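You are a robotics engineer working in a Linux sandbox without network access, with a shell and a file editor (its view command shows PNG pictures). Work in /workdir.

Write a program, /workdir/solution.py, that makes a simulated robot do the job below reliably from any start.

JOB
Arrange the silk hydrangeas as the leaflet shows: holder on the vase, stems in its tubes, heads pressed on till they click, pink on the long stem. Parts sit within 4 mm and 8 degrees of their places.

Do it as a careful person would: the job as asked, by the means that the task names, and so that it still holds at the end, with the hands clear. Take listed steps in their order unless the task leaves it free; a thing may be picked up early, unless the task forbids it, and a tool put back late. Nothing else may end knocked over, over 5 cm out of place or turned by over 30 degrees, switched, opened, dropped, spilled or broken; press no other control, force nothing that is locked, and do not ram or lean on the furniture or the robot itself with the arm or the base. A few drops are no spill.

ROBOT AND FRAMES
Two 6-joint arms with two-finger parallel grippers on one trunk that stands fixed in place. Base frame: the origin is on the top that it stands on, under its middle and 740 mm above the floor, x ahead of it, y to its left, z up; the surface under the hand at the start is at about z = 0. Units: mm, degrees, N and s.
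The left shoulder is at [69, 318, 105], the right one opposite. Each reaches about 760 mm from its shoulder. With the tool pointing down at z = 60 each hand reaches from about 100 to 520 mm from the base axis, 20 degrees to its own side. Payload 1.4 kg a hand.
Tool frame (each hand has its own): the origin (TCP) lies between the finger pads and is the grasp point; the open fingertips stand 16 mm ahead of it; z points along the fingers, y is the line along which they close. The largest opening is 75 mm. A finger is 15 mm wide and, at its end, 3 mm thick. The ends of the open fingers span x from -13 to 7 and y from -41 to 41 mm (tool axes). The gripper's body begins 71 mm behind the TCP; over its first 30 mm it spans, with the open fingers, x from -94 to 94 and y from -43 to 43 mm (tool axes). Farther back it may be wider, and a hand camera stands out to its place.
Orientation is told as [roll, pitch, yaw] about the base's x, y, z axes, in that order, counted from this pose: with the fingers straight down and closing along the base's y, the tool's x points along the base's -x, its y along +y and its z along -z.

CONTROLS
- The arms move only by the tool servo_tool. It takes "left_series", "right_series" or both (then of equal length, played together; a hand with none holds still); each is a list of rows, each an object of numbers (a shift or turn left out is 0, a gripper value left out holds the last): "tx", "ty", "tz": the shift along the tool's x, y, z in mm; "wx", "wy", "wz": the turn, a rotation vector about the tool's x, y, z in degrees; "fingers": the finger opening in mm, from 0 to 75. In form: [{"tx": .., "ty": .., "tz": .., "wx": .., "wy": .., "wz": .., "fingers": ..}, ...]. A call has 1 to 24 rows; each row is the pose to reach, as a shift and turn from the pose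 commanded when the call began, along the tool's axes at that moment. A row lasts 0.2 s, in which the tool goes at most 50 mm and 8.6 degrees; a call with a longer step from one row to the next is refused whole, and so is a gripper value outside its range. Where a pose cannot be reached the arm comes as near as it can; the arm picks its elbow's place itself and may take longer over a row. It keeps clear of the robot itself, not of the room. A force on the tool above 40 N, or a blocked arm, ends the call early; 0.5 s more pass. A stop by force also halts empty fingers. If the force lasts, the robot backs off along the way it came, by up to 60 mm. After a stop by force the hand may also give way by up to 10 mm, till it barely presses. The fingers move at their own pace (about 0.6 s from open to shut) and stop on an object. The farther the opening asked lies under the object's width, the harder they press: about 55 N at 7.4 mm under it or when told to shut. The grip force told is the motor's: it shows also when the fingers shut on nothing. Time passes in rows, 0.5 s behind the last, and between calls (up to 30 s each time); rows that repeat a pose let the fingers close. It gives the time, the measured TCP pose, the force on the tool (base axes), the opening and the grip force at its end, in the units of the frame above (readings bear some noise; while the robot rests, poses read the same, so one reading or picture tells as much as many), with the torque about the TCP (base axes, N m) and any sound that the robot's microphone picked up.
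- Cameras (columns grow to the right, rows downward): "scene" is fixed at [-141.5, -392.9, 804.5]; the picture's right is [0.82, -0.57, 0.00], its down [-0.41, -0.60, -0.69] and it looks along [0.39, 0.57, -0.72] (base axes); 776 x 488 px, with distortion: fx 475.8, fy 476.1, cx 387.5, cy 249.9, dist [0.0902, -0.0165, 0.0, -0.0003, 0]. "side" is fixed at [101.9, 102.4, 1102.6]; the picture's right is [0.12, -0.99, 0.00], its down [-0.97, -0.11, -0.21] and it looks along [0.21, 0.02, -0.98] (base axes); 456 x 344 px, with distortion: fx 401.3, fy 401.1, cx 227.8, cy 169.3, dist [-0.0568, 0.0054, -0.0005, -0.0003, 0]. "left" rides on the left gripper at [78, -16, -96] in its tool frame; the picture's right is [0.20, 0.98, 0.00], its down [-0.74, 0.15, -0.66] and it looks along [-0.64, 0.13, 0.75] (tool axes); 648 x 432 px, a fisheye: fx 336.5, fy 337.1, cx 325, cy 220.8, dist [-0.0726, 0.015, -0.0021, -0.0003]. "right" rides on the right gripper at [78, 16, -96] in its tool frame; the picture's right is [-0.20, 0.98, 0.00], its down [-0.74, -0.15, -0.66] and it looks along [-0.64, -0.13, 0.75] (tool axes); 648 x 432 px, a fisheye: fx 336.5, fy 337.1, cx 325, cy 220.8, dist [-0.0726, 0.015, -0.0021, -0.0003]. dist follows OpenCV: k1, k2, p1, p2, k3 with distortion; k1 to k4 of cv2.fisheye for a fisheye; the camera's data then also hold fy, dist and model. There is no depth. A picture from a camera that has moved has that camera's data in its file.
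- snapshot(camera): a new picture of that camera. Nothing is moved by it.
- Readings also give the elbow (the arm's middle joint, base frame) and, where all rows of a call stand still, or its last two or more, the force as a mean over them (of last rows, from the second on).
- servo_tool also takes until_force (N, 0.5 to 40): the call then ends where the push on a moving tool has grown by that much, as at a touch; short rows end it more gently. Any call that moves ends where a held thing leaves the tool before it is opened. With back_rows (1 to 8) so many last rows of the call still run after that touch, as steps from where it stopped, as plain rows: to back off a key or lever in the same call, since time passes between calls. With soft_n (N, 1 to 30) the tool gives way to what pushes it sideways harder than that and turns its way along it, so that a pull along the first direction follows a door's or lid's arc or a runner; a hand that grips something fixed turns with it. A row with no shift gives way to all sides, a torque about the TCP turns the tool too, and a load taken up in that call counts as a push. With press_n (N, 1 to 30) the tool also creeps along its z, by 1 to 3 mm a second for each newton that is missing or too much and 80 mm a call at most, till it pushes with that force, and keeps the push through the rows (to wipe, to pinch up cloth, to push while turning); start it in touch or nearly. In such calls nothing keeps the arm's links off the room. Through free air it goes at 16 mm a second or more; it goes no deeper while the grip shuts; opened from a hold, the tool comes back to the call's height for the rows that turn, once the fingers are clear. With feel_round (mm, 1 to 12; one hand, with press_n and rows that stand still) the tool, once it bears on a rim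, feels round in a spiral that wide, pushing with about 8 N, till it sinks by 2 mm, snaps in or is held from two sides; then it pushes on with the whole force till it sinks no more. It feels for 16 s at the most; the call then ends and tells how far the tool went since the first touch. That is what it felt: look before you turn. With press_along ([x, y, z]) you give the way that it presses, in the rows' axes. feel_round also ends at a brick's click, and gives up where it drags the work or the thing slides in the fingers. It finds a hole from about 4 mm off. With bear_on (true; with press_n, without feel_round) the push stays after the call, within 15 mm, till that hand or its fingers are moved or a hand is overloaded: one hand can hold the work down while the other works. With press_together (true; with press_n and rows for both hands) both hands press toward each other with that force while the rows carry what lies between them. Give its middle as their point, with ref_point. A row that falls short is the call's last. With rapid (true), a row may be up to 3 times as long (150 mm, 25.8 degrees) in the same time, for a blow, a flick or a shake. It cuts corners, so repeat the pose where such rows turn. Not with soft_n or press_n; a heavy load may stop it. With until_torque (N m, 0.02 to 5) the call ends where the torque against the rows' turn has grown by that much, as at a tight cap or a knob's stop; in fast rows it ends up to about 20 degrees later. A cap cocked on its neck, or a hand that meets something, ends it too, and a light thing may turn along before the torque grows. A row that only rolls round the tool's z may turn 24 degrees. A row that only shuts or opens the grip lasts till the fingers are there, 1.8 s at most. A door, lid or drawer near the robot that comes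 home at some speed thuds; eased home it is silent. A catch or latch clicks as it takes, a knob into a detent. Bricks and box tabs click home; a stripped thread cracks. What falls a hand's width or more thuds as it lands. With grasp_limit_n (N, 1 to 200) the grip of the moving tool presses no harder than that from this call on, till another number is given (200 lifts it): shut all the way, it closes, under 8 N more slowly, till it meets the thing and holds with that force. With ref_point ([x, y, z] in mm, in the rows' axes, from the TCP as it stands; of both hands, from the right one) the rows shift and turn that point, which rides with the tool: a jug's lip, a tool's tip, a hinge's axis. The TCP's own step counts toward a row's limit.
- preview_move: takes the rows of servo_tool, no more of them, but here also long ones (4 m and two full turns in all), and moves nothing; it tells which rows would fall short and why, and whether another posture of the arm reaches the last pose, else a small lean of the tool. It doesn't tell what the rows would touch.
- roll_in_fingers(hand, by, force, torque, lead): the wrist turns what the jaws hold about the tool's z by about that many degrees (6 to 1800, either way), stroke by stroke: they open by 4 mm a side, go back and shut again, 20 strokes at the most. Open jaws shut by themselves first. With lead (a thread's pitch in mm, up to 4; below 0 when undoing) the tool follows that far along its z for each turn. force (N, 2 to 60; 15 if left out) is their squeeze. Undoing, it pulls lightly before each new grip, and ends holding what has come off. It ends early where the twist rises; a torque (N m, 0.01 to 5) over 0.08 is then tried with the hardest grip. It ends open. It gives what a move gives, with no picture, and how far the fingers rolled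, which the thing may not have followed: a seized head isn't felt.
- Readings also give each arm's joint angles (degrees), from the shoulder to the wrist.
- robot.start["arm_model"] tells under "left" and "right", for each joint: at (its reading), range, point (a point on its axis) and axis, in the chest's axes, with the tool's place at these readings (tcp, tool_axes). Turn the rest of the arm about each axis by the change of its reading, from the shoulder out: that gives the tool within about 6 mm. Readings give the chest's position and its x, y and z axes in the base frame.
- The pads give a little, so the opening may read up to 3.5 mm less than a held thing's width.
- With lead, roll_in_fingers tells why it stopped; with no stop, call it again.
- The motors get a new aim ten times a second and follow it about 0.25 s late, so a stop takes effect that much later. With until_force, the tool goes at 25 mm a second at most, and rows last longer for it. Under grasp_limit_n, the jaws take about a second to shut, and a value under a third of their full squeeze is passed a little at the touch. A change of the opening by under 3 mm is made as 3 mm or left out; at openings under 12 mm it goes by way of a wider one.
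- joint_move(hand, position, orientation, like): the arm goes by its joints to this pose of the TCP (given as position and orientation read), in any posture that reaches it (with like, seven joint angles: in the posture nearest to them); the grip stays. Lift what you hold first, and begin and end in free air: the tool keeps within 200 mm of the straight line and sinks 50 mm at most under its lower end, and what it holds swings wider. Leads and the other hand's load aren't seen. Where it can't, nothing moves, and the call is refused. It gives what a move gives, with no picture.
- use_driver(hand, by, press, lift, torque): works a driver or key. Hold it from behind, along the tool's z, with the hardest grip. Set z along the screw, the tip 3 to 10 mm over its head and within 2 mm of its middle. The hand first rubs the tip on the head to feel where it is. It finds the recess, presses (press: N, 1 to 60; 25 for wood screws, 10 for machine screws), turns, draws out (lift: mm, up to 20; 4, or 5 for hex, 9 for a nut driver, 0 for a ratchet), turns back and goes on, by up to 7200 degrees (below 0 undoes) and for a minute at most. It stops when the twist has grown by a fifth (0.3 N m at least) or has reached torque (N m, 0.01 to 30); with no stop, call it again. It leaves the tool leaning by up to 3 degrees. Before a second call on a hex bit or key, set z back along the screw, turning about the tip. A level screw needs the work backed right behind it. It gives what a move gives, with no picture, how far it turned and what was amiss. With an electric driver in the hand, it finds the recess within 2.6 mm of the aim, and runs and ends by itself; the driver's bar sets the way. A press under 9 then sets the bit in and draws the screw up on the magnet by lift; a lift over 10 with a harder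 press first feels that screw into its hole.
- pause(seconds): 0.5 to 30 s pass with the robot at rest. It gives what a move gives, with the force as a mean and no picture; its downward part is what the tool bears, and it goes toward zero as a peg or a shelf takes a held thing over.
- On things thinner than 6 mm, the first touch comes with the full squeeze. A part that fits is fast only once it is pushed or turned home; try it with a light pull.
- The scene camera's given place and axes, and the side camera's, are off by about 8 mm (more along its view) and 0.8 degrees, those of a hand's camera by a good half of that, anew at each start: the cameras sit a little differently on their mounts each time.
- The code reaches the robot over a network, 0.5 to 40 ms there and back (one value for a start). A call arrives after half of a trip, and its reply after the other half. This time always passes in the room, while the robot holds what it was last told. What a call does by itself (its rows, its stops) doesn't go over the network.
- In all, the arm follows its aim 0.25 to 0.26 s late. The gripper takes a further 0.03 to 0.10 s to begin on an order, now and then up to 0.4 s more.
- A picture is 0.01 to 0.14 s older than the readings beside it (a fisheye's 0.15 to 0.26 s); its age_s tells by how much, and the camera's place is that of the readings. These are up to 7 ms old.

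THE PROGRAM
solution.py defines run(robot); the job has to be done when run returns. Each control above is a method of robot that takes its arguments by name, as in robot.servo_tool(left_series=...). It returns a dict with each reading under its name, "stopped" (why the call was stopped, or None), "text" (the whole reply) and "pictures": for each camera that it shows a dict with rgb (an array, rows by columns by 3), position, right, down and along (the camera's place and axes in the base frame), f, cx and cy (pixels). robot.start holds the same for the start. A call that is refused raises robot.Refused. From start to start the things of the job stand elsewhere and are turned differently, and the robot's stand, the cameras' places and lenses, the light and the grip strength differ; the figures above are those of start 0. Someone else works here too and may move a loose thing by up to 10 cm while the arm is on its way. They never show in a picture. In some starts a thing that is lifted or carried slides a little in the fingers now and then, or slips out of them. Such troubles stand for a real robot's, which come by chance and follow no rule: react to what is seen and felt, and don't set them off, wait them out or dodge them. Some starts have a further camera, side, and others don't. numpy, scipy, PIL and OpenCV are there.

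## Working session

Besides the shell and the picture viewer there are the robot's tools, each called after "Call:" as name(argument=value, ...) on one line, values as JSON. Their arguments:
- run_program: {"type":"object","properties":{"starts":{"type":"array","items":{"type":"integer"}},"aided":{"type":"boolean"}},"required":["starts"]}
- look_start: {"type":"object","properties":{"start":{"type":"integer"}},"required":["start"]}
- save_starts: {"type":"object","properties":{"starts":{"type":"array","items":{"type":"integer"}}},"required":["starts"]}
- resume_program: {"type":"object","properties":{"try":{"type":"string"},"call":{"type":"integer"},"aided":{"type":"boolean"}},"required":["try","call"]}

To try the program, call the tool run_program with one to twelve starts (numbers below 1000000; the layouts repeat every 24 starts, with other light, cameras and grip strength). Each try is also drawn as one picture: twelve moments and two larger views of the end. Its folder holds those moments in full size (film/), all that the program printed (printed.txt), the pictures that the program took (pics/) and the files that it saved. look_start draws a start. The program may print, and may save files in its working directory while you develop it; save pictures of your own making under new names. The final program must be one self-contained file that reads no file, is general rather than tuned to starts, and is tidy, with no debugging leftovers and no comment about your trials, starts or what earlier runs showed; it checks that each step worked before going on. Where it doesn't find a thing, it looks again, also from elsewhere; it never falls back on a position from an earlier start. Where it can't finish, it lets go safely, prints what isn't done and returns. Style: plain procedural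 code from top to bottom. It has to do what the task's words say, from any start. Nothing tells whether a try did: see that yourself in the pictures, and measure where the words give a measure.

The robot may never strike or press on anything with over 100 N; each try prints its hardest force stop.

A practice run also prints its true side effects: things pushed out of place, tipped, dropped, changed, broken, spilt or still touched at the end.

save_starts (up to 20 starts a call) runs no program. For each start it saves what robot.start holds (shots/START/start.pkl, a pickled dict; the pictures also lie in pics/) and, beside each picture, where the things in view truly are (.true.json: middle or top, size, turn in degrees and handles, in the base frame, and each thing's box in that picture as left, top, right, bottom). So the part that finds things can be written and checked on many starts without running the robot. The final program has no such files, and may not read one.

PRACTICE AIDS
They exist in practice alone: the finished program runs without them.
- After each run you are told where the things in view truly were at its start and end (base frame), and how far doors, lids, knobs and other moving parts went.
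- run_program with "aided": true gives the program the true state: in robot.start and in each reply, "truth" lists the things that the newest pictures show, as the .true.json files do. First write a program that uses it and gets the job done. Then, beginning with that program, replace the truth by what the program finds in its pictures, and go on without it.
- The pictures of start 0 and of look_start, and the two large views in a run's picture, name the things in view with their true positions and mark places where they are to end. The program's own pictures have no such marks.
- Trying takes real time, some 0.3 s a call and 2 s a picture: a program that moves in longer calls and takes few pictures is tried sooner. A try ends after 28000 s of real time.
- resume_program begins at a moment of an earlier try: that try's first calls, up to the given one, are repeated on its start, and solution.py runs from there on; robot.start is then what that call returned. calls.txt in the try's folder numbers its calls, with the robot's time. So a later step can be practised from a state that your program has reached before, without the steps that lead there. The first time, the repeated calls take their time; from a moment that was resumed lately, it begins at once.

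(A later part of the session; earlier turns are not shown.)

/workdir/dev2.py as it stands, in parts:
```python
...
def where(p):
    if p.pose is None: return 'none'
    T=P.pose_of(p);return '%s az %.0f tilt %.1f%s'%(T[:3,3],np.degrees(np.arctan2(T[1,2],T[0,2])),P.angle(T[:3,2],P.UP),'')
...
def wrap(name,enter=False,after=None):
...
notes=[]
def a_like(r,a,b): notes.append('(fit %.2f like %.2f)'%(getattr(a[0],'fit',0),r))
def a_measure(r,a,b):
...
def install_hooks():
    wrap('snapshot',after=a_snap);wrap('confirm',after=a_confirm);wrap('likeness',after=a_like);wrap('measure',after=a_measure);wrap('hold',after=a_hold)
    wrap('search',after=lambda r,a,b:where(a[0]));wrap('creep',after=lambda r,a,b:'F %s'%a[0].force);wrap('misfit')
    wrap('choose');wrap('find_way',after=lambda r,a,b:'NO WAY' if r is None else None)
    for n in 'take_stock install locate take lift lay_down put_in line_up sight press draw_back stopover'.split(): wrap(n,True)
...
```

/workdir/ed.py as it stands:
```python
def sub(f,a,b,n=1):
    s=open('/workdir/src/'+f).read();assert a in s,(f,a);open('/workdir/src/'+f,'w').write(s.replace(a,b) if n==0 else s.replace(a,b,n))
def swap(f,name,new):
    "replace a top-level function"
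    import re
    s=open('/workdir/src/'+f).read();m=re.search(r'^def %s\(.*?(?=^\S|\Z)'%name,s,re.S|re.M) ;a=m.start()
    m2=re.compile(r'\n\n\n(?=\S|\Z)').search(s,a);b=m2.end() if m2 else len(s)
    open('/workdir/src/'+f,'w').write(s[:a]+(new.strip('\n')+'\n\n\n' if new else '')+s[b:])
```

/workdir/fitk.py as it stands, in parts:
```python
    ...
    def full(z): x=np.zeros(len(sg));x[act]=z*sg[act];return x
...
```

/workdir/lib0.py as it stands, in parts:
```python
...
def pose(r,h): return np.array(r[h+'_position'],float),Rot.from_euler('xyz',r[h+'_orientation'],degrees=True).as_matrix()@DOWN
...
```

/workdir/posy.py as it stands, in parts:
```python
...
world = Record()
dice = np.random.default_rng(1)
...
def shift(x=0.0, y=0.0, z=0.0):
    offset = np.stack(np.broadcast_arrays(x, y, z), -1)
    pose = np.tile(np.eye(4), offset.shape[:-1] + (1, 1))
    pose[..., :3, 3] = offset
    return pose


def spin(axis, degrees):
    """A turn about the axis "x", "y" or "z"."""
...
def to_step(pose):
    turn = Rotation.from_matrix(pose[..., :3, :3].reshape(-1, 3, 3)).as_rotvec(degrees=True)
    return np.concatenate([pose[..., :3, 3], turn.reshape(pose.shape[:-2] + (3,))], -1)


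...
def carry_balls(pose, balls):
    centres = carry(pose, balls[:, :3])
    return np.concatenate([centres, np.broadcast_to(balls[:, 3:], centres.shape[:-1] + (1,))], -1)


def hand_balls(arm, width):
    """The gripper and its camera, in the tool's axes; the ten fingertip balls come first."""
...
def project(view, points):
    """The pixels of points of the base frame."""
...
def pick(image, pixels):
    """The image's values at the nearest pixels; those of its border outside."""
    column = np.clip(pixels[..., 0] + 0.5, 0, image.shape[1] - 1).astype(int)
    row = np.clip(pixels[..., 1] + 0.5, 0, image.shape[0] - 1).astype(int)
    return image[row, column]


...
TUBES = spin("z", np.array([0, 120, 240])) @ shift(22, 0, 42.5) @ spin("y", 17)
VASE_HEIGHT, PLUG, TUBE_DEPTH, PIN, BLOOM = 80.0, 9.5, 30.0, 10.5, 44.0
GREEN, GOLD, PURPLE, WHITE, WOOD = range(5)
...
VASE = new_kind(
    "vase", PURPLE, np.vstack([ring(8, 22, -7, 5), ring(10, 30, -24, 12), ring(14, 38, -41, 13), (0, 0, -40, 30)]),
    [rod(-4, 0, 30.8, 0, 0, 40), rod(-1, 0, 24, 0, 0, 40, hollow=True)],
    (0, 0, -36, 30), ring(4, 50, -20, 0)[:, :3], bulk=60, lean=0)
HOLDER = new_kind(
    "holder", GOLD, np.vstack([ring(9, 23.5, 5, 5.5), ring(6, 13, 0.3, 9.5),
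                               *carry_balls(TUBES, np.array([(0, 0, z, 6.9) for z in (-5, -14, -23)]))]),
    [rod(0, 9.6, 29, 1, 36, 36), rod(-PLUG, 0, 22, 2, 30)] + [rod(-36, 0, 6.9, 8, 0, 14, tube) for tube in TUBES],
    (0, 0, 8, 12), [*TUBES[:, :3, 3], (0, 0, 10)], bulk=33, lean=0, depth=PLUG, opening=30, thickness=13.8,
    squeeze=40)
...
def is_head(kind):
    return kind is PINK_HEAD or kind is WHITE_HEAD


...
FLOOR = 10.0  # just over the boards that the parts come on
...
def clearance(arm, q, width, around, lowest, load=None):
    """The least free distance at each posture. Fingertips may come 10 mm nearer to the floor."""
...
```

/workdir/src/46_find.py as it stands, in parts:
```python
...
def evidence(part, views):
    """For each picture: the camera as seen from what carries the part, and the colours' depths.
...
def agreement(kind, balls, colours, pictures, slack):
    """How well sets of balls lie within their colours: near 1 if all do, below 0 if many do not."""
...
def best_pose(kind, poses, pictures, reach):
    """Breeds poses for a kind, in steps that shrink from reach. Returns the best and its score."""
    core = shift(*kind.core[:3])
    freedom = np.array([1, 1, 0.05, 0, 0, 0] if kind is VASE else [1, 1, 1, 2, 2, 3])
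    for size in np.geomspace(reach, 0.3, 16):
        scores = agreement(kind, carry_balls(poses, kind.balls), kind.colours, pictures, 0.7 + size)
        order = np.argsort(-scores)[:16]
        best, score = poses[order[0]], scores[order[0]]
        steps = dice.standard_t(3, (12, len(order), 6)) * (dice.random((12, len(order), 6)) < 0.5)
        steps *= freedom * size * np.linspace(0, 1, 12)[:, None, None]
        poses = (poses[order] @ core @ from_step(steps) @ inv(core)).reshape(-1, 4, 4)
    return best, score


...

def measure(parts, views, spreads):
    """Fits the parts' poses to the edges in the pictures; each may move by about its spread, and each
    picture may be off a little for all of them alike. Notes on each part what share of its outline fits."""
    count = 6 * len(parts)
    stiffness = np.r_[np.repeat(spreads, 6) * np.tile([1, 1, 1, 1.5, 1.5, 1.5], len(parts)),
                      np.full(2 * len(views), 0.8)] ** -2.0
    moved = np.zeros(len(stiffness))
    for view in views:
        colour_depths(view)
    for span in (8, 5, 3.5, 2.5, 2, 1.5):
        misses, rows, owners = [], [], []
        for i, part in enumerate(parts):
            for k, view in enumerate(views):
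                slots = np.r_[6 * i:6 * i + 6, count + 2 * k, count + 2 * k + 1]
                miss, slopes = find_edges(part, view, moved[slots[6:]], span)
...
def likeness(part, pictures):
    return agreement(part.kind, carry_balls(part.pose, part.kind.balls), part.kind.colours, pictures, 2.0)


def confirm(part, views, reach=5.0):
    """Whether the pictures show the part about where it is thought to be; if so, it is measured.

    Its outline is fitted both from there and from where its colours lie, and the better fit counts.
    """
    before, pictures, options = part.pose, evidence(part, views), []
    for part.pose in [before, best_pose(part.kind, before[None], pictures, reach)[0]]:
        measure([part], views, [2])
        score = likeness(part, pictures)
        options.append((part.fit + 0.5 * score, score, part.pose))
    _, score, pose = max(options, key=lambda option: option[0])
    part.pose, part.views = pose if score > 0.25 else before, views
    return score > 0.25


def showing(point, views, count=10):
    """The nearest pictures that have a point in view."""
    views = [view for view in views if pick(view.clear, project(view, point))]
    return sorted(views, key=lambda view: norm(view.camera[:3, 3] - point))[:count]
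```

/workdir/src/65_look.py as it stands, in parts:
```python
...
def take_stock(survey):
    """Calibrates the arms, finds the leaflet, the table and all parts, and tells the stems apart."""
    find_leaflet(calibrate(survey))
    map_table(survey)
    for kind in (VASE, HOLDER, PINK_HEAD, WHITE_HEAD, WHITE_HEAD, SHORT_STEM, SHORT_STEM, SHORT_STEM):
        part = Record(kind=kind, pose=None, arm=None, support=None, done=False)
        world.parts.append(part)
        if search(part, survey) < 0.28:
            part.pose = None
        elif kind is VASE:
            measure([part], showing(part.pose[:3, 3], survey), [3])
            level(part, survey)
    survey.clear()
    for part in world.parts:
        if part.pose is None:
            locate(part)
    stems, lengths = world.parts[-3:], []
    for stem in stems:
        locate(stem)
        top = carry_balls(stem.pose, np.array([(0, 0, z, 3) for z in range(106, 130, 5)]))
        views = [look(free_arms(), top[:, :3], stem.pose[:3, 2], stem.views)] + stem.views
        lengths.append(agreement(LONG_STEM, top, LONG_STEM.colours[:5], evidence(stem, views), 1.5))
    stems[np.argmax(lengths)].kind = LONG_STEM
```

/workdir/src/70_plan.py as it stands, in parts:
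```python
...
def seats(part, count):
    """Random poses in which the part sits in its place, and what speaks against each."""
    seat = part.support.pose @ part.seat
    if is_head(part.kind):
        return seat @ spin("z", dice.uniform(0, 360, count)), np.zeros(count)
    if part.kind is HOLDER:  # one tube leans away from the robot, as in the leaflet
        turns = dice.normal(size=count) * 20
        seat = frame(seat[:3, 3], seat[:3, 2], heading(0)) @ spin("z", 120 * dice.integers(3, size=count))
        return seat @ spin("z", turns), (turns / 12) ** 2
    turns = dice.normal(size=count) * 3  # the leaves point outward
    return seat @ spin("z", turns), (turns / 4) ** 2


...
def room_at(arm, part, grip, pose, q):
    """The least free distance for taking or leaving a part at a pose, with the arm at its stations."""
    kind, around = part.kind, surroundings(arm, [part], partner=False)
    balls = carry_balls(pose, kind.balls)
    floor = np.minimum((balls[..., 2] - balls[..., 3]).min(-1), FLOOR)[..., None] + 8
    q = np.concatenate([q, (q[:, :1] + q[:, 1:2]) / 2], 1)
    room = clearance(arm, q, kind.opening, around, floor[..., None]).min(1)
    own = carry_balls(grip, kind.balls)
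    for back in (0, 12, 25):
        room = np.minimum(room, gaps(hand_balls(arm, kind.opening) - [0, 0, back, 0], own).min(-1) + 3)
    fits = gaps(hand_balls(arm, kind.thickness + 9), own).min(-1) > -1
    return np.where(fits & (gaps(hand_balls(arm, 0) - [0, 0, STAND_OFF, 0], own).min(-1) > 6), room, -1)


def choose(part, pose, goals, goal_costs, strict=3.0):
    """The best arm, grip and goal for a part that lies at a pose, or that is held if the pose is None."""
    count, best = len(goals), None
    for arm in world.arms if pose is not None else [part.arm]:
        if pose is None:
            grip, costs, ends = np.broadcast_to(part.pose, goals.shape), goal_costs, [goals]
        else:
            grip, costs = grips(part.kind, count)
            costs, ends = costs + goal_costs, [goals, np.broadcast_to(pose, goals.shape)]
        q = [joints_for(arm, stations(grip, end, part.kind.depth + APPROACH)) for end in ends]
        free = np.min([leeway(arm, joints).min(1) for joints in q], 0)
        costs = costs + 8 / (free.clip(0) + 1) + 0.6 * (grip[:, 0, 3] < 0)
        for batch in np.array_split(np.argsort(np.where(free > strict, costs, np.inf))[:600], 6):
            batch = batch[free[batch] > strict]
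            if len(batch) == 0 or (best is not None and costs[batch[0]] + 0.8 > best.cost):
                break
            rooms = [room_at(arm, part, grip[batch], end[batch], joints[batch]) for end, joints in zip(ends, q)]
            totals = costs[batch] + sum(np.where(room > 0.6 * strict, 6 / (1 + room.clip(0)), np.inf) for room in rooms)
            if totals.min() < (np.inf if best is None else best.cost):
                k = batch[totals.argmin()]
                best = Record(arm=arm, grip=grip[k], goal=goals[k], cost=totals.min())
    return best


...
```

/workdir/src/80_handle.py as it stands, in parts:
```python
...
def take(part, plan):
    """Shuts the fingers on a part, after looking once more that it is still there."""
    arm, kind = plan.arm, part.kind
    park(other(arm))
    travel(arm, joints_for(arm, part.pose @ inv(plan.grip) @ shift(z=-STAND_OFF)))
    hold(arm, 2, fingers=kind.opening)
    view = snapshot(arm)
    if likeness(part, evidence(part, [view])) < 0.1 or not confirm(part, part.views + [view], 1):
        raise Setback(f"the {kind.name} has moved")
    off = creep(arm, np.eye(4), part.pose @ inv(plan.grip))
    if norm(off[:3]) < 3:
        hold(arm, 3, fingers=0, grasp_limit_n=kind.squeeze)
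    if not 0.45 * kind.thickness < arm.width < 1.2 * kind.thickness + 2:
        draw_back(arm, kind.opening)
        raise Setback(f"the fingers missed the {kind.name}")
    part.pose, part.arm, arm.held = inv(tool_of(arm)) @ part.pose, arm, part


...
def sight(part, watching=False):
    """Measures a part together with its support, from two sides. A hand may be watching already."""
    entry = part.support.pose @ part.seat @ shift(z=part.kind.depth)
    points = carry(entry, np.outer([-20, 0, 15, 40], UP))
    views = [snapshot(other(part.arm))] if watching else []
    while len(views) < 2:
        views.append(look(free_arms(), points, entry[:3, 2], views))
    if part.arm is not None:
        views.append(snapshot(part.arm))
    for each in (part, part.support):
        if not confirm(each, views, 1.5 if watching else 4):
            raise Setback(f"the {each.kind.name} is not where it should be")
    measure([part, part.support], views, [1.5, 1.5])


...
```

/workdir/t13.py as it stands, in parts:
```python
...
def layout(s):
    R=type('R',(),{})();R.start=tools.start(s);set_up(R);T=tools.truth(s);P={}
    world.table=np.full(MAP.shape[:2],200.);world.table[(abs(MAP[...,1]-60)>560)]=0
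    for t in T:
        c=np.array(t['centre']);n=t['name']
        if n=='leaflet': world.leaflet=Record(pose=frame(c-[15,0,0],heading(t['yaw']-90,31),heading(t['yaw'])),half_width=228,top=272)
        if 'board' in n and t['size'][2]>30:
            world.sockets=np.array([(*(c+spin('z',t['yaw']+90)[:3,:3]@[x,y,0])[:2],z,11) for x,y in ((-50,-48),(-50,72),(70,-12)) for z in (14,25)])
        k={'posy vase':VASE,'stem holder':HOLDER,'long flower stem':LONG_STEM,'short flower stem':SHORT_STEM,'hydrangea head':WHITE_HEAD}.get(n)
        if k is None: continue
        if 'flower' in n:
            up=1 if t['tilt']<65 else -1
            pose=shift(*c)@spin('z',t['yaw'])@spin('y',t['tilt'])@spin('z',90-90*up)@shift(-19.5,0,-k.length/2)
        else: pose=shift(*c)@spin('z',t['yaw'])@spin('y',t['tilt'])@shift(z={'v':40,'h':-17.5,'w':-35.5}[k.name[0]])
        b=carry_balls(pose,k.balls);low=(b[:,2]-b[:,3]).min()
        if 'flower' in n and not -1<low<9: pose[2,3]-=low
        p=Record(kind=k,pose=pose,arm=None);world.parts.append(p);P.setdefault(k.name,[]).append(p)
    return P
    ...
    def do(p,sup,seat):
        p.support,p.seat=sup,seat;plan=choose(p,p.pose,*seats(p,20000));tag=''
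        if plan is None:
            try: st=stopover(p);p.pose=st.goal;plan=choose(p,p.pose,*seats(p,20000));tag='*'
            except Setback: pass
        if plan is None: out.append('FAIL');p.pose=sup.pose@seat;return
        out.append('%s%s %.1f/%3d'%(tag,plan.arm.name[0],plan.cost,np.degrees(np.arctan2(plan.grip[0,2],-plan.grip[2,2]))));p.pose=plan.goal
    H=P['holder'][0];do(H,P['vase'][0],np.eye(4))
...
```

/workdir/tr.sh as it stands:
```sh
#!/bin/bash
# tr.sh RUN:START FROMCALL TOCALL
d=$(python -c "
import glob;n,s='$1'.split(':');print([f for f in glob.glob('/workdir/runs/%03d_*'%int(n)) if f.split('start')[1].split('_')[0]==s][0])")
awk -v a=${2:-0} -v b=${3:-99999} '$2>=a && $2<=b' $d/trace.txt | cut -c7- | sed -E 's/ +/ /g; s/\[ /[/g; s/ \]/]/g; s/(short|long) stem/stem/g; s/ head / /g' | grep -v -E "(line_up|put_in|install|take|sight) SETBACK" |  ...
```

View /workdir/tmp/a.png

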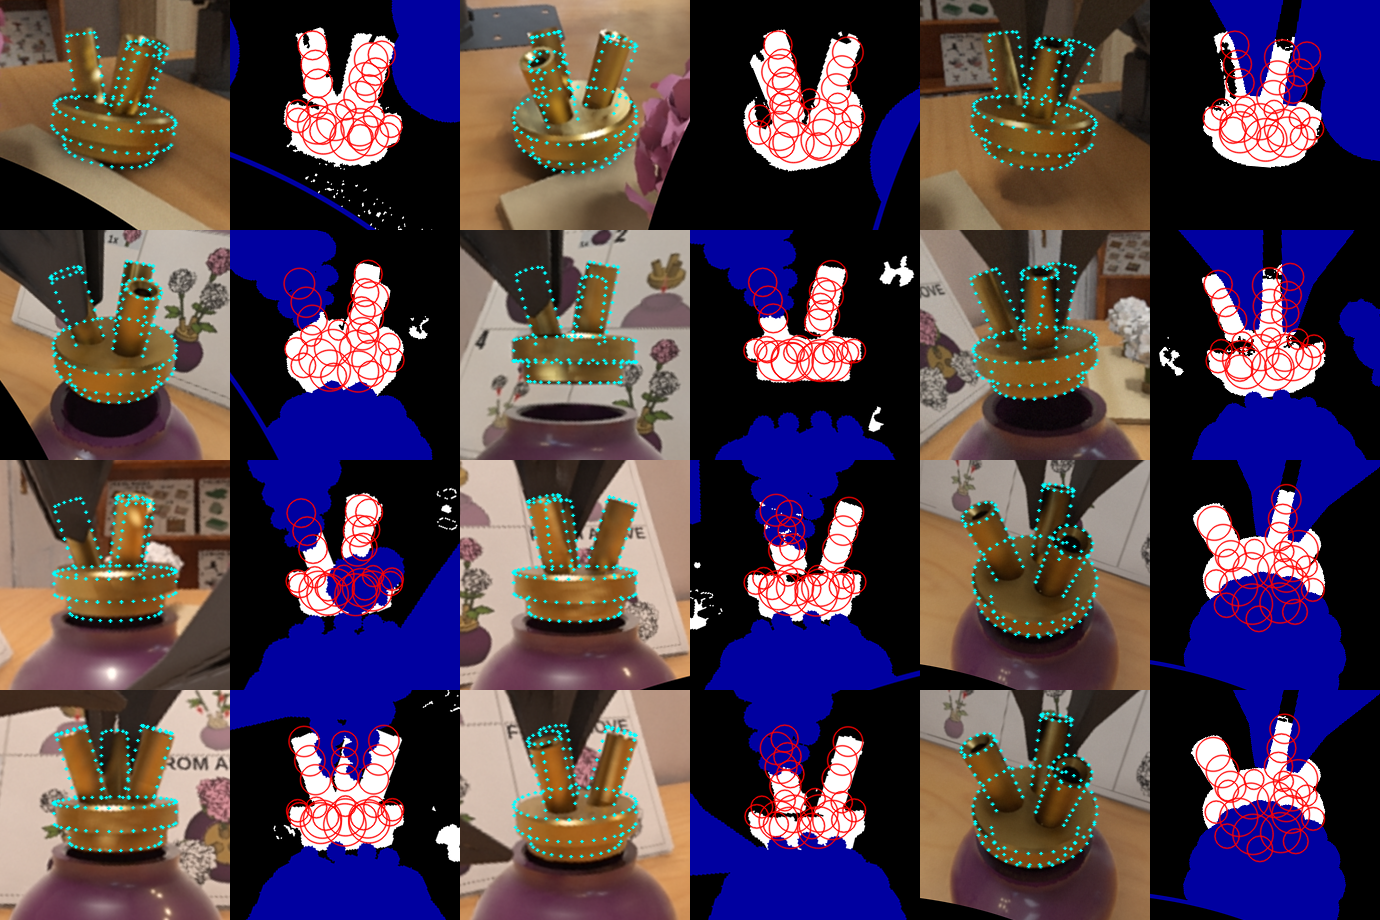

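```bash
cd /workdir && python - <<'E'
from ed import *
swap('46_find.py','likeness','''
def coverage(part, pictures):
    """The share of a part's visible balls that lie on their colour."""
    balls, colours = carry_balls(part.pose, part.kind.balls), part.kind.colours
    depths = np.array([pick(p.depths, project(p, balls[:, :3]))[np.arange(len(balls)), colours] for p in pictures])
    return np.sum(depths > -2) / (np.isfinite(depths).sum() + 2)
''')
swap('46_find.py','confirm','''
def confirm(part, views, reach=5.0):
    """Whether the pictures show the part about where it is thought to be; if so, it is measured.

    Its outline is fitted both from there and from where its colours lie, and the better fit counts.
    """
    kind, before, pictures, options = part.kind, part.pose, evidence(part, views), []
    for part.pose in [before, best_pose(kind, before[None], pictures, reach)[0]]:
        measure([part], views, [2])
        turns = np.arange(-15, 16) * (kind.colour == GREEN)  # only the leaves tell a stem's turn
        scores = agreement(kind, carry_balls(part.pose @ spin("z", turns), kind.balls), kind.colours, pictures, 2.0)
        turn = np.average(turns, weights=np.exp(150 * (scores - scores.max())))
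        options.append((part.fit + 0.3 * scores.max(), part.fit, part.pose @ spin("z", turn)))
    _, part.fit, part.pose = max(options, key=lambda option: option[0])
    found = coverage(part, pictures) > 0.6 and (part.fit > 0.42 or is_head(kind))
    part.pose, part.views = part.pose if found else before, views
    return found
''')
sub('46_find.py',"    freedom = np.array([1, 1, 0.05, 0, 0, 0] if kind is VASE else [1, 1, 1, 2, 2, 3])\n","    freedom = np.array([1, 1, 0.05, 0, 0, 0] if kind is VASE else [1, 1, 1, 2, 2, 3])\n")
sub('46_find.py',"""    stiffness = np.r_[np.repeat(spreads, 6) * np.tile([1, 1, 1, 1.5, 1.5, 1.5], len(parts)),
                      np.full(2 * len(views), 0.8)] ** -2.0
""","""    spreads = [np.repeat([spread, 1e-3 if part.kind is VASE else 1.5 * spread], 3) for part in parts]
    stiffness = np.concatenate(spreads + [np.full(2 * len(views), 0.8)]) ** -2.0
""")
sub('46_find.py',"def measure(parts, views, spreads):","def measure(parts, views, spread=2.0):")
sub('46_find.py',"each may move by about its spread","each may move by about the spread")
sub('46_find.py',"measure([part], views, [2])","measure([part], views)")
sub('65_look.py',"survey), [3])","survey), 3)")
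sub('80_handle.py',"views, [1.5, 1.5])","views, 1.5)")
sub('80_handle.py',"likeness(part, evidence(part, [view])) < 0.1","coverage(part, evidence(part, [view])) < 0.5")
swap('70_plan.py','grips','''
def grips(kind, pose, count):
    """Random poses of a kind in the tool's axes, and what speaks against each."""
    lean, twist, aside = dice.uniform(-100, 100, count), 0, np.ones(count)
    if is_head(kind):
        held, depth, twist = shift(z=BLOOM), np.zeros(count), dice.uniform(-70, 70, count)
        costs = (twist / 60) ** 2
    elif kind is HOLDER:
        held, depth, costs = dice.choice(TUBES, count) @ shift(z=-9), dice.uniform(2, 8, count), 0
    else:
        along, depth = dice.uniform(58, min(kind.length - 20, 100), count), dice.uniform(3, 10, count)
        held, aside, costs = shift(z=along), dice.uniform(-3, 4, count), (along - 60) / 40
        costs += 1.5 * (lean > -55) * (lean < 25) * (kind.length - along < 50)  # the collar lies between the pads
    tools = held @ spin("z", dice.uniform(0, 360, count)) @ spin("y", 180 + lean) @ spin("z", twist) @ shift(aside)
    tips = carry_balls(pose @ tools, hand_balls(world.arms[0], kind.opening)[:10])
    sunk = ground_under(kind, pose) - (tips[..., 2] - tips[..., 3]).min(1)
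    depth = np.maximum(depth, (sunk + 0.3) / np.maximum(-(pose @ tools)[:, 2, 2], 0.2))
    costs += np.where(depth < 14, ((depth - 4) / 7) ** 2 + ((aside - 1) / 5) ** 2, np.inf)
    return inv(tools @ shift(z=-depth)), costs


def ground_under(kind, pose):
    balls = carry_balls(pose, kind.balls)
    return np.minimum((balls[..., 2] - balls[..., 3]).min(-1), FLOOR)
''')
sub('70_plan.py',"""    balls = carry_balls(pose, kind.balls)
    floor = np.minimum((balls[..., 2] - balls[..., 3]).min(-1), FLOOR)[..., None] + 8
    q = np.concatenate([q, (q[:, :1] + q[:, 1:2]) / 2], 1)
    room = clearance(arm, q, kind.opening, around, floor[..., None]).min(1)
""","""    q = np.concatenate([q, (q[:, :1] + q[:, 1:2]) / 2], 1)
    room = clearance(arm, q, kind.opening, around, ground_under(kind, pose)[:, None, None] + 7).min(1)
""")
sub('70_plan.py',"grips(part.kind, count)","grips(part.kind, pose, count)")
sub('70_plan.py',"""    turns = dice.normal(size=count) * 3  # the leaves point outward
    return seat @ spin("z", turns), (turns / 4) ** 2
""","""    anyhow = dice.random(count) < 0.3  # the leaves point outward, or else the stem is turned afterwards
    turns = np.where(anyhow, dice.uniform(-180, 180, count), 0)
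    return seat @ spin("z", turns), anyhow * (5 + abs(turns) / 60)
""")
sub('70_plan.py',"""        for batch in np.array_split(np.argsort(np.where(free > strict, costs, np.inf))[:600], 6):
            batch = batch[free[batch] > strict]
            if len(batch) == 0 or (best is not None and costs[batch[0]] + 0.8 > best.cost):
                break
""","""        order = np.argsort(np.where(free > strict, costs, np.inf))[:np.sum((free > strict) & (costs < np.inf))]
        for batch in (order[k:k + 100] for k in range(0, min(len(order), 1500), 100)):
            if best is not None and costs[batch[0]] + 0.8 > best.cost:
                break
""")
s=open('dev2.py').read()
s=s.replace("wrap('likeness'","wrap('coverage'").replace("(fit %.2f like %.2f)","(fit %.2f cov %.2f)")
open('dev2.py','w').write(s)
s=open('t13.py').read()
s=s.replace("up=1 if t['tilt']<65 else -1","up=-1 if 65<t['tilt']<100 else 1")
s=s.replace("""        out.append('%s%s""","""        if 'stem' in p.kind.name and plan is not None and abs(to_step(inv(sup.pose@seat)@plan.goal)[5])>6:
            tag+='T%.0f'%to_step(inv(sup.pose@seat)@plan.goal)[5];p.pose=plan.goal;plan=choose(p,p.pose,*seats(p,20000));tag+='>%.0f'%to_step(inv(sup.pose@seat)@plan.goal)[5]
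        out.append('%s%s""")
open('t13.py','w').write(s)
E
python build.py; (python t13.py 0 1 2 3 4 5 6 7 8 9 10 11 > tmp/o1 2>&1 &); python t13.py 12 13 14 15 16 17 18 19 20 21 22 23 > tmp/o2 2>&1; sleep 5; cat tmp/o1 tmp/o2
```

```text
0 [410. 173.] l 1.4/-38 | l 1.7/-66 | l 2.5/ 46 | l 2.9/ 25 | l 1.8/-58 | r 1.5/-37 | l 1.5/-56 6s
1 [403. -61.] r 1.5/-22 | l 1.2/-83 | l 4.2/ 64 | r 1.4/-62 | r 1.8/-60 | r 1.5/-47 | r 1.6/-51 8s
2 [331. 190.] l 1.5/-36 | l 1.4/-63 | r 1.4/-92 | l 2.4/-58 | l 1.9/-56 | l 1.6/-50 | r 1.5/-52 8s
3 [303. 194.] l 1.6/-39 | l 3.5/ 49 | r 3.5/-20 | T-72>0r 1.8/-67 | l 1.9/-60 | r 1.5/-44 | l 1.7/-48 9s
4 [346. -70.] r 1.7/-37 | l 2.3/-74 | r 1.5/-56 | T-79>-0l 1.6/-60 | r 1.9/-55 | r 1.5/-49 | r 1.6/-39 8s
5 [372. -55.] l 1.5/-65 | l 1.3/-84 | l 3.7/ 50 | r 1.7/-57 | r 1.9/-59 | r 1.5/-41 | r 1.6/-55 8s
6 [313. 177.] l 1.5/-53 | l 1.5/-69 | l 4.1/ 27 | l 3.7/-56 | l 1.9/-61 | l 1.8/-51 | r 1.5/-31 6s
7 [352. 211.] l 1.5/-58 | l 1.6/-97 | l 1.4/-71 | l 1.7/-56 | l 1.8/-56 | r 1.5/-42 | l 1.6/-56 6s
8 [395. 185.] l 1.5/-38 | l 1.4/-96 | T-61>0r 1.4/-65 | T80>0l 1.5/-55 | l 1.8/-58 | r 1.5/-45 | l 1.9/-59 8s
9 [370. 207.] l 1.5/-27 | T129>76r 7.8/-94 | l 3.6/-55 | T34>-0r 1.2/-64 | l 1.9/-59 | l 1.6/-40 | r 1.5/-45 9s
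10 [383. 196.] r 1.5/-48 | l 1.5/-88 | T-59>0r 1.4/-89 | l 2.4/-59 | l 1.9/-56 | l 1.6/-42 | r 1.5/-41 8s
11 [390. 172.] l 1.5/-35 | l 3.0/-42 | l 1.5/-71 | FAIL | l 1.9/-59 | r 1.5/-45 | l 1.6/-49 8s
12 [351. 186.] l 1.4/-36 | l 3.0/ 53 | l 3.7/ 30 | l 3.2/-24 | l 1.8/-58 | r 1.5/-37 | l 1.6/-56 7s
13 [376. -93.] r 1.5/-22 | l 1.4/-71 | l 4.6/ 50 | T65>0l 1.4/-66 | r 1.8/-57 | r 1.5/-44 | r 1.6/-47 7s
14 [349. 178.] l 1.4/-33 | T61>-0l 1.4/-68 | r 3.4/-34 | l 4.0/ -4 | l 1.8/-59 | r 1.5/-45 | l 1.5/-47 10s
15 [376. -86.] l 1.5/-46 | l 1.8/-87 | T-85>-0r 1.5/-57 | l 4.2/ 28 | r 1.8/-55 | r 1.5/-50 | r 1.6/-55 8s
16 [331. 212.] r 1.4/-42 | l 1.3/-72 | l 1.9/-78 | T-97>-0l 2.6/ 43 | l 1.8/-58 | r 1.5/-45 | l 1.6/-50 7s
17 [367. 179.] l 1.5/-42 | l 1.6/-68 | l 2.7/ 37 | r 1.8/-65 | l 1.9/-57 | r 1.5/-43 | l 1.5/-43 9s
18 [327. -50.] r 1.6/-27 | l 2.0/-98 | r 1.5/-75 | T-141>0r 2.4/ 36 | r 1.9/-52 | r 1.6/-52 | r 1.6/-29 8s
19 [340. -54.] r 1.5/-29 | l 1.4/-71 | r 1.5/-79 | FAIL | r 1.8/-55 | r 1.6/-51 | r 1.5/-37 7s
20 [371. 172.] l 1.5/-29 | l 1.3/-75 | l 1.9/-61 | l 1.9/-65 | l 1.8/-60 | l 1.6/-49 | r 1.5/-53 7s
21 [365. -76.] l 1.6/-44 | l 1.3/-82 | r 2.6/-98 | l 3.2/-58 | r 1.9/-58 | r 1.6/-55 | r 1.5/-41 8s
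22 [380. 207.] r 1.5/-49 | l 2.0/-96 | l 2.3/ 43 | l 2.3/-60 | l 1.7/-58 | r 1.5/-42 | l 1.6/-53 7s
23 [ 374. -122.] r 1.6/-29 | l 1.4/-88 | l 1.4/-68 | r 1.4/-60 | r 1.9/-57 | r 1.6/-54 | r 1.6/-50 8s
```

Call:
run_program(starts=[0,1,2,7], aided=true)

```text
start 0: the program ran to its end; ended at 627 s after 292 calls; force stops 0; side effects: none; picture: runs/013_start0/film.png
truly, at the start (base frame, mm): posy vase middle [410.0, 173.0, 40.0], turned -176.0 degrees; stem holder middle [199.0, -215.0, 31.0], turned -128.0 degrees; long flower stem middle [356.0, 425.0, 38.0], turned -86.0 degrees; short flower stem middle [238.0, 459.0, 25.0], turned -97.0 degrees; short flower stem middle [234.0, 376.0, 20.0], turned -145.0 degrees; hydrangea head middle [281.0, -180.0, 56.0], turned -74.0 degrees; hydrangea head middle [361.0, -27.0, 56.0], turned -74.0 degrees; hydrangea head middle [396.0, -147.0, 56.0], turned -74.0 degrees; parts board middle [335.0, 507.0, 17.0], turned -74.0 degrees; parts board middle [320.0, -101.0, 15.0], turned -74.0 degrees
truly, at the end (base frame, mm): posy vase middle [410.0, 173.0, 40.0], turned -176.0 degrees; stem holder middle [411.0, 174.0, 97.0], turned -91.0 degrees; long flower stem middle [465.0, 174.0, 151.0], turned 3.0 degrees; short flower stem middle [238.0, 459.0, 25.0], turned -97.0 degrees; short flower stem middle [172.0, 358.0, 19.0], turned -153.0 degrees; hydrangea head middle [281.0, -180.0, 56.0], turned -74.0 degrees; hydrangea head middle [361.0, -27.0, 56.0], turned -74.0 degrees; hydrangea head middle [396.0, -147.0, 56.0], turned -74.0 degrees; parts board middle [335.0, 507.0, 17.0], turned -74.0 degrees
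truly, parts that move: hall door lever turns from 0 (shut) to 40 (open) degrees: -0 at the start, -0 to -0 on the way, -0 at the end
the vase is not where it should be
holder [1.  1.2 1.2 0. ]
long stem [1.1 1.  3.9 0.3]
the right arm was stopped: out of reach
the left arm was stopped: out of reach
the left arm was stopped: out of reach
GAVE UP the short stem is not in its place
calls 292 pics 84 real 875 robot 748 cpu 86 mem 525

start 1: the program ran to its end; ended at 1260 s after 701 calls; force stops 0; side effects: none; picture: runs/013_start1/film.png
truly, at the start (base frame, mm): posy vase middle [403.0, -61.0, 40.0], turned 131.0 degrees; stem holder middle [253.0, -298.0, 35.0], turned -168.0 degrees; long flower stem middle [552.0, 337.0, 31.0], turned 45.0 degrees; short flower stem middle [280.0, 257.0, 27.0], turned -171.0 degrees; short flower stem middle [169.0, 211.0, 19.0], turned 110.0 degrees; hydrangea head middle [282.0, -396.0, 56.0], turned -100.0 degrees; hydrangea head middle [423.0, -294.0, 56.0], turned -100.0 degrees; hydrangea head middle [401.0, -417.0, 56.0], turned -100.0 degrees; parts board middle [345.0, 265.0, 17.0], turned -90.0 degrees; parts board middle [353.0, -343.0, 15.0], turned -100.0 degrees; leaflet middle [626.0, -28.0, 133.0], turned -92.0 degrees
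truly, at the end (base frame, mm): posy vase middle [403.0, -61.0, 40.0], turned 131.0 degrees; stem holder middle [403.0, -61.0, 97.0], turned 149.0 degrees; long flower stem middle [458.0, -62.0, 151.0], turned 2.0 degrees; short flower stem middle [382.0, -18.0, 133.0], turned 115.0 degrees; short flower stem middle [379.0, -103.0, 134.0], turned -116.0 degrees; hydrangea head middle [489.0, -61.0, 238.0], turned -89.0 degrees; hydrangea head middle [423.0, -294.0, 56.0], turned -100.0 degrees; hydrangea head middle [401.0, -417.0, 56.0], turned -100.0 degrees; leaflet middle [626.0, -28.0, 133.0], turned -92.0 degrees; parts board middle [353.0, -343.0, 15.0], turned -100.0 degrees; parts board middle [345.0, 265.0, 17.0], turned -90.0 degrees
holder [0.3 1.3 0.6 0. ]
long stem [0.9 0.9 3.4 1. ]
short stem [0.9 1.  3.6 2.8]
short stem [ 0.8  0.1  2.5 78.9]
short stem [0.7 0.6 3.5 0.4]
the pink head lies badly in the fingers
the pink head does not line up
pink head [23.7  0.8 12.7  0. ]
GAVE UP the pink head is not in its place
calls 701 pics 160 real 1761 robot 1588 cpu 133 mem 528

start 2: the program ran to its end; ended at 1310 s after 744 calls; force stops 0; side effects: posy head0 is still touched; picture: runs/013_start2/film.png
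truly, at the start (base frame, mm): posy vase middle [331.0, 190.0, 40.0], turned -24.0 degrees; stem holder middle [254.0, -95.0, 35.0], turned -123.0 degrees; long flower stem middle [404.0, 512.0, 38.0], turned 132.0 degrees; short flower stem middle [272.0, 557.0, 21.0], turned -97.0 degrees; short flower stem middle [205.0, 359.0, 20.0], turned 151.0 degrees; hydrangea head middle [304.0, -191.0, 56.0], turned -83.0 degrees; hydrangea head middle [407.0, -52.0, 56.0], turned -83.0 degrees; hydrangea head middle [423.0, -176.0, 56.0], turned -83.0 degrees; parts board middle [354.0, 416.0, 17.0], turned -89.0 degrees; parts board middle [355.0, -119.0, 15.0], turned -83.0 degrees; leaflet middle [623.0, 199.0, 133.0], turned -88.0 degrees
truly, at the end (base frame, mm): posy vase middle [264.0, 137.0, 40.0], turned -21.0 degrees; stem holder middle [265.0, 137.0, 97.0], turned -86.0 degrees; long flower stem middle [360.0, 142.0, 245.0], turned 31.0 degrees; short flower stem middle [237.0, 176.0, 133.0], turned 129.0 degrees; short flower stem middle [242.0, 94.0, 133.0], turned -119.0 degrees; hydrangea head middle [352.0, 149.0, 339.0], turned -53.0 degrees; hydrangea head middle [406.0, -52.0, 56.0], turned -83.0 degrees; hydrangea head middle [422.0, -176.0, 56.0], turned -83.0 degrees; leaflet middle [623.0, 199.0, 133.0], turned -88.0 degrees; parts board middle [355.0, -119.0, 15.0], turned -83.0 degrees; parts board middle [354.0, 416.0, 17.0], turned -89.0 degrees
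truly, parts that move: hall door lever turns from 0 (shut) to 40 (open) degrees: -0 at the start, -0 to -0 on the way, -0 at the end
holder [0.6 1.4 0.9 0. ]
long stem [1.  0.2 3.5 0.2]
short stem [5.4 0.9 5.7 1.7]
short stem [0.9 0.7 3.4 2.7]
short stem [1.  0.3 3.6 2.1]
the pink head does not line up
the left arm was stopped: stopped in row 2 (left hand): the arm was blocked; the commanded pose is now the measured one
the pink head does not line up
GAVE UP the pink head is not in its place
calls 744 pics 172 real 1866 robot 1698 cpu 129 mem 522

start 7: the program ran to its end; ended at 976 s after 530 calls; force stops 0; side effects: posy head0 is still touched; picture: runs/013_start7/film.png
truly, at the start (base frame, mm): posy vase middle [352.0, 211.0, 40.0], turned 88.0 degrees; stem holder middle [301.0, -94.0, 33.0], turned -125.0 degrees; long flower stem middle [241.0, 636.0, 14.0], turned -31.0 degrees; short flower stem middle [217.0, 509.0, 21.0], turned 19.0 degrees; short flower stem middle [286.0, 420.0, 31.0], turned 147.0 degrees; hydrangea head middle [346.0, -261.0, 56.0], turned -101.0 degrees; hydrangea head middle [488.0, -162.0, 56.0], turned -101.0 degrees; hydrangea head middle [463.0, -285.0, 56.0], turned -101.0 degrees; parts board middle [417.0, -209.0, 15.0], turned -101.0 degrees; parts board middle [353.0, 457.0, 17.0], turned -92.0 degrees; leaflet middle [606.0, 194.0, 133.0], turned -92.0 degrees
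truly, at the end (base frame, mm): posy vase middle [352.0, 211.0, 40.0], turned 88.0 degrees; stem holder middle [353.0, 211.0, 97.0], turned -95.0 degrees; long flower stem middle [407.0, 207.0, 151.0], turned -1.0 degrees; short flower stem middle [336.0, 256.0, 134.0], turned 106.0 degrees; short flower stem middle [325.0, 172.0, 133.0], turned -123.0 degrees; hydrangea head middle [346.0, -261.0, 87.0], turned -101.0 degrees; hydrangea head middle [488.0, -162.0, 56.0], turned -101.0 degrees; hydrangea head middle [463.0, -285.0, 56.0], turned -101.0 degrees; parts board middle [417.0, -209.0, 15.0], turned -101.0 degrees
truly, parts that move: hall door lever turns from 0 (shut) to 40 (open) degrees: -0 at the start, -0 to -0 on the way, -0 at the end
holder [0.8 1.3 1.4 0. ]
long stem [2.1 0.6 3.7 2.9]
short stem [0.9 0.7 2.7 2.4]
short stem [ 0.8  0.6  3.2 41.3]
short stem [0.9 0.4 3.  8.9]
no grip brings the pink head to its place
no grip brings the pink head to its place
no grip brings the pink head to its place
GAVE UP the pink head is not in its place
calls 530 pics 120 real 1308 robot 1162 cpu 106 mem 530
```

```bash
cd /workdir && ./tr.sh 13:0 270 300 420 | tail -8; grep -n "install <pink" runs/013_start[127]/trace.txt | cut -c1-60; ./tr.sh 13:1 555 | grep -v "line_up\|sight\|confirm <stem" | cut -c1-215
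```

```text
 290 !! None | right hand out of reach, approached as far as the arm can: row 3 (row 3: the arm would meet the other arm; short by 6.0 mm and 1.0 degrees) right joints allow a turn about the tool's z of: [200.0, 0.0]
 290 creep SETBACK the right arm was stopped: out of reach
 290 locate <stem 5>
 291 !! None | left hand out of reach, approached as far as the arm can: row 2 (row 2: the arm would meet the other arm; short by 6.0 mm and 3.0 degrees) left joints allow a turn about the tool's z of: [20.0, 0.0]
 291 locate SETBACK the left arm was stopped: out of reach
 291 locate <stem 5>
 292 !! None | left hand out of reach, approached as far as the arm can: row 1 (row 1: the arm would meet the other arm; short by 8.0 mm and 3.0 degrees) left joints allow a turn about the tool's z of: [20.0, 0.0]
 292 locate SETBACK the left arm was stopped: out of reach
runs/013_start1/trace.txt:224:  945  511 install <pink head 
runs/013_start2/trace.txt:218:  938  488 install <pink head 
runs/013_start7/trace.txt:224:  918  496 install <pink head 
 561 creep right 10 0.70 -> [-0.3 -0.1 -0.4 -0.6 -1.2 -5.7] F [-1.4 -0.3 -2.] 
 565 confirm <pink 2> [v562l v564l v565r] 1.50 -> True (fit 0.58 cov 0.97) => [457.8 -56.9 222.8] az 3 tilt 22.2 moved [0.1 -1. -0.5 -0.3 2.1 0.3] 
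 565 measure [<pink 2> <stem 7>] [v562l v564l v565r] 1.50 [457.4 -57.4 222.9] az 2 tilt 22.6 moved [-0.5 -0.3 -0. 0.3 0.4 0.] fit 0.58 ; [407.2 -56. 93.9] az -0 tilt 21.1 moved [-0.1 0. 0. -0. -0. 0.] fit 0.83 
 565 choose <pink 2> None [0.] 1.00 -> plan(right cost 0.9 grip [32.2 -21.1 20.3 0.6 -119.7 -37.1]) 
 571 creep right 10 0.70 -> [0.6 -0.3 -2.5 -1.3 0.9 -2.9] F [3. 1.7 2.9] 
 575 confirm <pink 2> [v572l v574l v575r] 1.50 -> True (fit 0.59 cov 0.97) => [456.8 -56.1 220.3] az 7 tilt 20.2 moved [0.1 0.1 -0.1 -1.2 -1.1 -0.2] 
 575 measure [<pink 2> <stem 7>] [v572l v574l v575r] 1.50 [457.2 -56. 220.] az 10 tilt 19.9 moved [0.5 -0.1 -0.1 -1.1 -0.2 0.] fit 0.54 ; [406.1 -56. 93.7] az -0 tilt 21.2 moved [-0. 0. 0. 0. 0. -0.] fit 0.86 
 575 choose <pink 2> None [0.] 1.00 -> plan(right cost 0.8 grip [32.1 -21.4 20.9 -0.8 -120.2 -39.8]) 
 581 creep right 10 0.70 -> [0.5 0.1 3.1 -1. -0.3 -3.] F [-3.9 -0.3 -2.4] 
 585 confirm <pink 2> [v582l v584l v585r] 1.50 -> True (fit 0.54 cov 0.95) => [459.1 -55.8 227.2] az 0 tilt 16.9 moved [1.4 0.1 0.3 -0.3 -3.7 -6.7] 
 585 measure [<pink 2> <stem 7>] [v582l v584l v585r] 1.50 [458.9 -55.8 226.9] az 1 tilt 16.4 moved [-0.1 -0. -0.3 -0.4 -0.4 0.] fit 0.51 ; [407.4 -56.2 94.4] az 0 tilt 21.1 moved [0.1 -0. 0. 0. -0. -0.] fit 0.92 
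 585 choose <pink 2> None [0.] 1.00 
 585 choose <pink 2> None 2.00 -> plan(right cost 0.9 grip [31.3 -21.7 21.9 4.4 -124.7 -45.1]) 
 585 put_in <pink 2> plan(right cost 0.9 grip [31.3 -21.7 21.9 4.4 -124.7 -45.1])
 594 confirm <pink 2> [v591l v593l v594r] 4 -> True (fit 0.57 cov 0.96) => [463.3 -56. 247.2] az -5 tilt 26.8 moved [-2.3 1.1 0.6 1.2 6.9 -1.9] 
 594 measure [<pink 2> <stem 7>] [v591l v593l v594r] 1.50 [463.2 -55.9 247.2] az -6 tilt 26.6 moved [-0.1 0.1 -0.1 0.4 -0.2 0.] fit 0.57 ; [406.4 -56.5 94.4] az 0 tilt 21.3 moved [-0.1 0. -0. -0. 0. 0.] fit 0.88 
 594 choose <pink 2> None [0.] 1.00 -> plan(right cost 0.8 grip [32.8 -19.8 20.7 9.8 -119.2 -43.1]) 
 603 creep right 10 0.70 -> [0.7 0.1 -0.6 -1.3 1.8 2.3] F [6.6 1.8 4.6] 
 607 confirm <pink 2> [v604l v606l v607r] 1.50 -> True (fit 0.48 cov 0.97) => [456.4 -56.9 222.6] az 12 tilt 20.4 moved [-0.5 -0.6 -0.9 -2.6 -3.5 -3.4] 
 607 measure [<pink 2> <stem 7>] [v604l v606l v607r] 1.50 [456.6 -56.9 222.9] az 11 tilt 19.1 moved [0.1 0. 0.4 0.7 -1.1 0.] fit 0.49 ; [406.4 -56.4 94.8] az -0 tilt 21.4 moved [-0.1 0.1 -0.5 0. 0. 0.] fit 0.84 
 607 choose <pink 2> None [0.] 1.00 -> plan(right cost 0.9 grip [33.4 -20.3 20.4 10.6 -122.9 -48.3]) 
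 613 creep right 10 0.70 -> [-0.2 0.7 -0.2 -0.4 -0.9 -2.6] F [0.7 0.7 -0.3] 
 617 confirm <pink 2> [v614l v616l v617r] 1.50 -> True (fit 0.57 cov 0.95) => [456.7 -55.8 224.6] az -0 tilt 25.0 moved [-0.4 -0.1 0.4 0.2 4.5 1.8] 
 617 measure [<pink 2> <stem 7>] [v614l v616l v617r] 1.50 [456.8 -55.8 224.5] az 0 tilt 24.7 moved [0.2 0. -0. -0.2 -0.3 -0.] fit 0.57 ; [405.9 -55.6 94.7] az -0 tilt 21.4 moved [-0.1 0. -0. 0. 0. 0.] fit 0.82 
 617 choose <pink 2> None [0.] 1.00 -> plan(right cost 0.8 grip [33.3 -20. 20. 10.2 -118.8 -46.2]) 
 622 creep right 10 0.70 -> [0.1 -0.1 0.3 -0.8 1.8 2.9] F [2.3 0.6 1.4] 
 627 confirm <pink 2> [v623l v626l v627r] 1.50 -> True (fit 0.66 cov 0.94) => [458.3 -55.5 224.3] az -0 tilt 21.9 moved [1.7 0.6 0. 0.7 -1.3 0.] 
 627 measure [<pink 2> <stem 7>] [v623l v626l v627r] 1.50 [458.5 -55.4 224.2] az -2 tilt 21.5 moved [0.2 0.1 -0. 0.5 -0.4 -0.] fit 0.64 ; [406.2 -55.8 95.1] az 0 tilt 21.4 moved [0. 0.1 0. 0. 0. -0.] fit 0.82 
 627 choose <pink 2> None [0.] 1.00 -> plan(right cost 0.8 grip [32.2 -20.2 21.7 10.2 -120.9 -45.3]) 
 632 creep right 10 0.70 -> [-0.8 -0.9 -2.6 0.4 1.2 1.9] F [-2.9 -1.4 -5.5] 
 636 confirm <pink 2> [v633l v635l v636r] 1.50 -> True (fit 0.63 cov 0.96) => [455.1 -57.6 223.3] az -0 tilt 20.8 moved [0.1 -1.1 0.5 -0.1 -1.7 -1.6] 
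 636 measure [<pink 2> <stem 7>] [v633l v635l v636r] 1.50 [455.2 -57.6 223.2] az -1 tilt 19.9 moved [0.2 0.1 -0. 0.4 -0.8 -0.] fit 0.61 ; [406.7 -55.7 94.8] az 0 tilt 21.2 moved [0. -0. -0. -0. -0. 0.] fit 0.82 
 636 choose <pink 2> None [0.] 1.00 -> plan(right cost 0.8 grip [31.5 -20.9 21.1 11.2 -123.5 -46.5]) 
 641 creep right 10 0.70 -> [0.7 -0.3 -0. 1.6 -1.1 0.6] F [3.3 0.6 2.8] 
 646 confirm <pink 2> [v642l v645l v646r] 1.50 -> True (fit 0.61 cov 0.97) => [456.6 -56.3 223.6] az -0 tilt 18.9 moved [-0.8 -0.3 -0.3 -1.2 -1.3 0.] 
 646 measure [<pink 2> <stem 7>] [v642l v645l v646r] 1.50 [455.8 -55.6 223.8] az -1 tilt 19.3 moved [-0.8 0.6 -0.1 0.1 0.4 -0.] fit 0.58 ; [407. -56.1 94.3] az -0 tilt 21.1 moved [-0. -0.1 0.1 -0. 0. 0.] fit 0.84 
 646 choose <pink 2> None [0.] 1.00 -> plan(right cost 0.9 grip [32.9 -20.3 20.4 10.3 -123.9 -47.9]) 
 651 creep right 10 0.70 -> [0.2 -0.7 -1.9 0.6 -1.4 -1.3] F [-2. 0. -3.9] 
 651 choose <pink 2> None 2.00 -> plan(right cost 0.9 grip [32.9 -20.3 20.4 10.3 -123.9 -47.9]) 
 651 put_in <pink 2> plan(right cost 0.9 grip [32.9 -20.3 20.4 10.3 -123.9 -47.9])
 661 confirm <pink 2> [v657l v660l v661r] 4 -> True (fit 0.58 cov 0.97) => [464. -57.6 245.] az -0 tilt 24.7 moved [-0.3 -0. 0.3 -0.6 4.5 1.9] 
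 661 measure [<pink 2> <stem 7>] [v657l v660l v661r] 1.50 [464.1 -57.5 244.9] az -1 tilt 24.6 moved [0.1 0.1 -0.1 0.1 -0.1 0.] fit 0.58 ; [406.2 -56.2 94.2] az -0 tilt 21.2 moved [0.1 0.1 -0.1 0. 0. -0.] fit 0.76 
 661 choose <pink 2> None [0.] 1.00 -> plan(right cost 0.8 grip [32.9 -20. 20.3 9.6 -119.4 -46.3]) 
 669 creep right 10 0.70 -> [-0.1 -0.2 -0.5 -0.7 2.1 2.4] F [7.5 1.9 4.1] 
 674 confirm <pink 2> [v670l v673l v674r] 1.50 -> True (fit 0.56 cov 0.96) => [456.9 -56.1 222.4] az -3 tilt 21.0 moved [1.4 0.7 -0.5 1.5 -2.2 1.9] 
 674 measure [<pink 2> <stem 7>] [v670l v673l v674r] 1.50 [456.1 -56.1 222.9] az -2 tilt 20.4 moved [-0.9 -0. 0.2 0. -0.6 0.] fit 0.69 ; [406.6 -56.3 94.4] az -0 tilt 21.3 moved [0.3 -0.1 0. -0. -0.1 0.] fit 0.80 
 674 choose <pink 2> None [0.] 1.00 -> plan(right cost 0.8 grip [33. -19.9 21.2 7.4 -122.6 -44.2]) 
 683 creep right 3 0.90 -> [0.2 -0.1 0.1 0.8 0.5 3.] F [1.6 0.7 1.5] 
 684 press right .
 689 press -> False 
 690 draw_back right 75
 691 hold right width 74.5 grip 0
 696 creep right 15 3 -> [-0.3 2.3 -1.6 -0.4 -1.3 -0.1] F [2.6 1.7 1.1] 
 699 hold right width 0.0 grip 42
 701 confirm <pink 2> [v698l v701r] 4 -> True (fit 0.28 cov 0.88) => [471.8 -65.8 200.9] az 31 tilt 24.8 moved [13.9 -12.1 -5.1 -13.9 0.3 3.] 
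 701 measure [<pink 2> <stem 7>] [v698l v701r] 1.50 [471.6 -65.8 201.] az 32 tilt 25.5 moved [-0.2 -0.1 -0. -0.5 0.6 -0.] fit 0.34 ; [406.9 -56.8 93.3] az 1 tilt 21.2 moved [0.1 -0. -0. -0. -0. 0.] fit 0.78 
 701 misfit <pink 2> -> [23.7 0.8 12.7 0.] 
 701 misfit <pink 2> -> [23.7 0.8 12.7 0.] 
```

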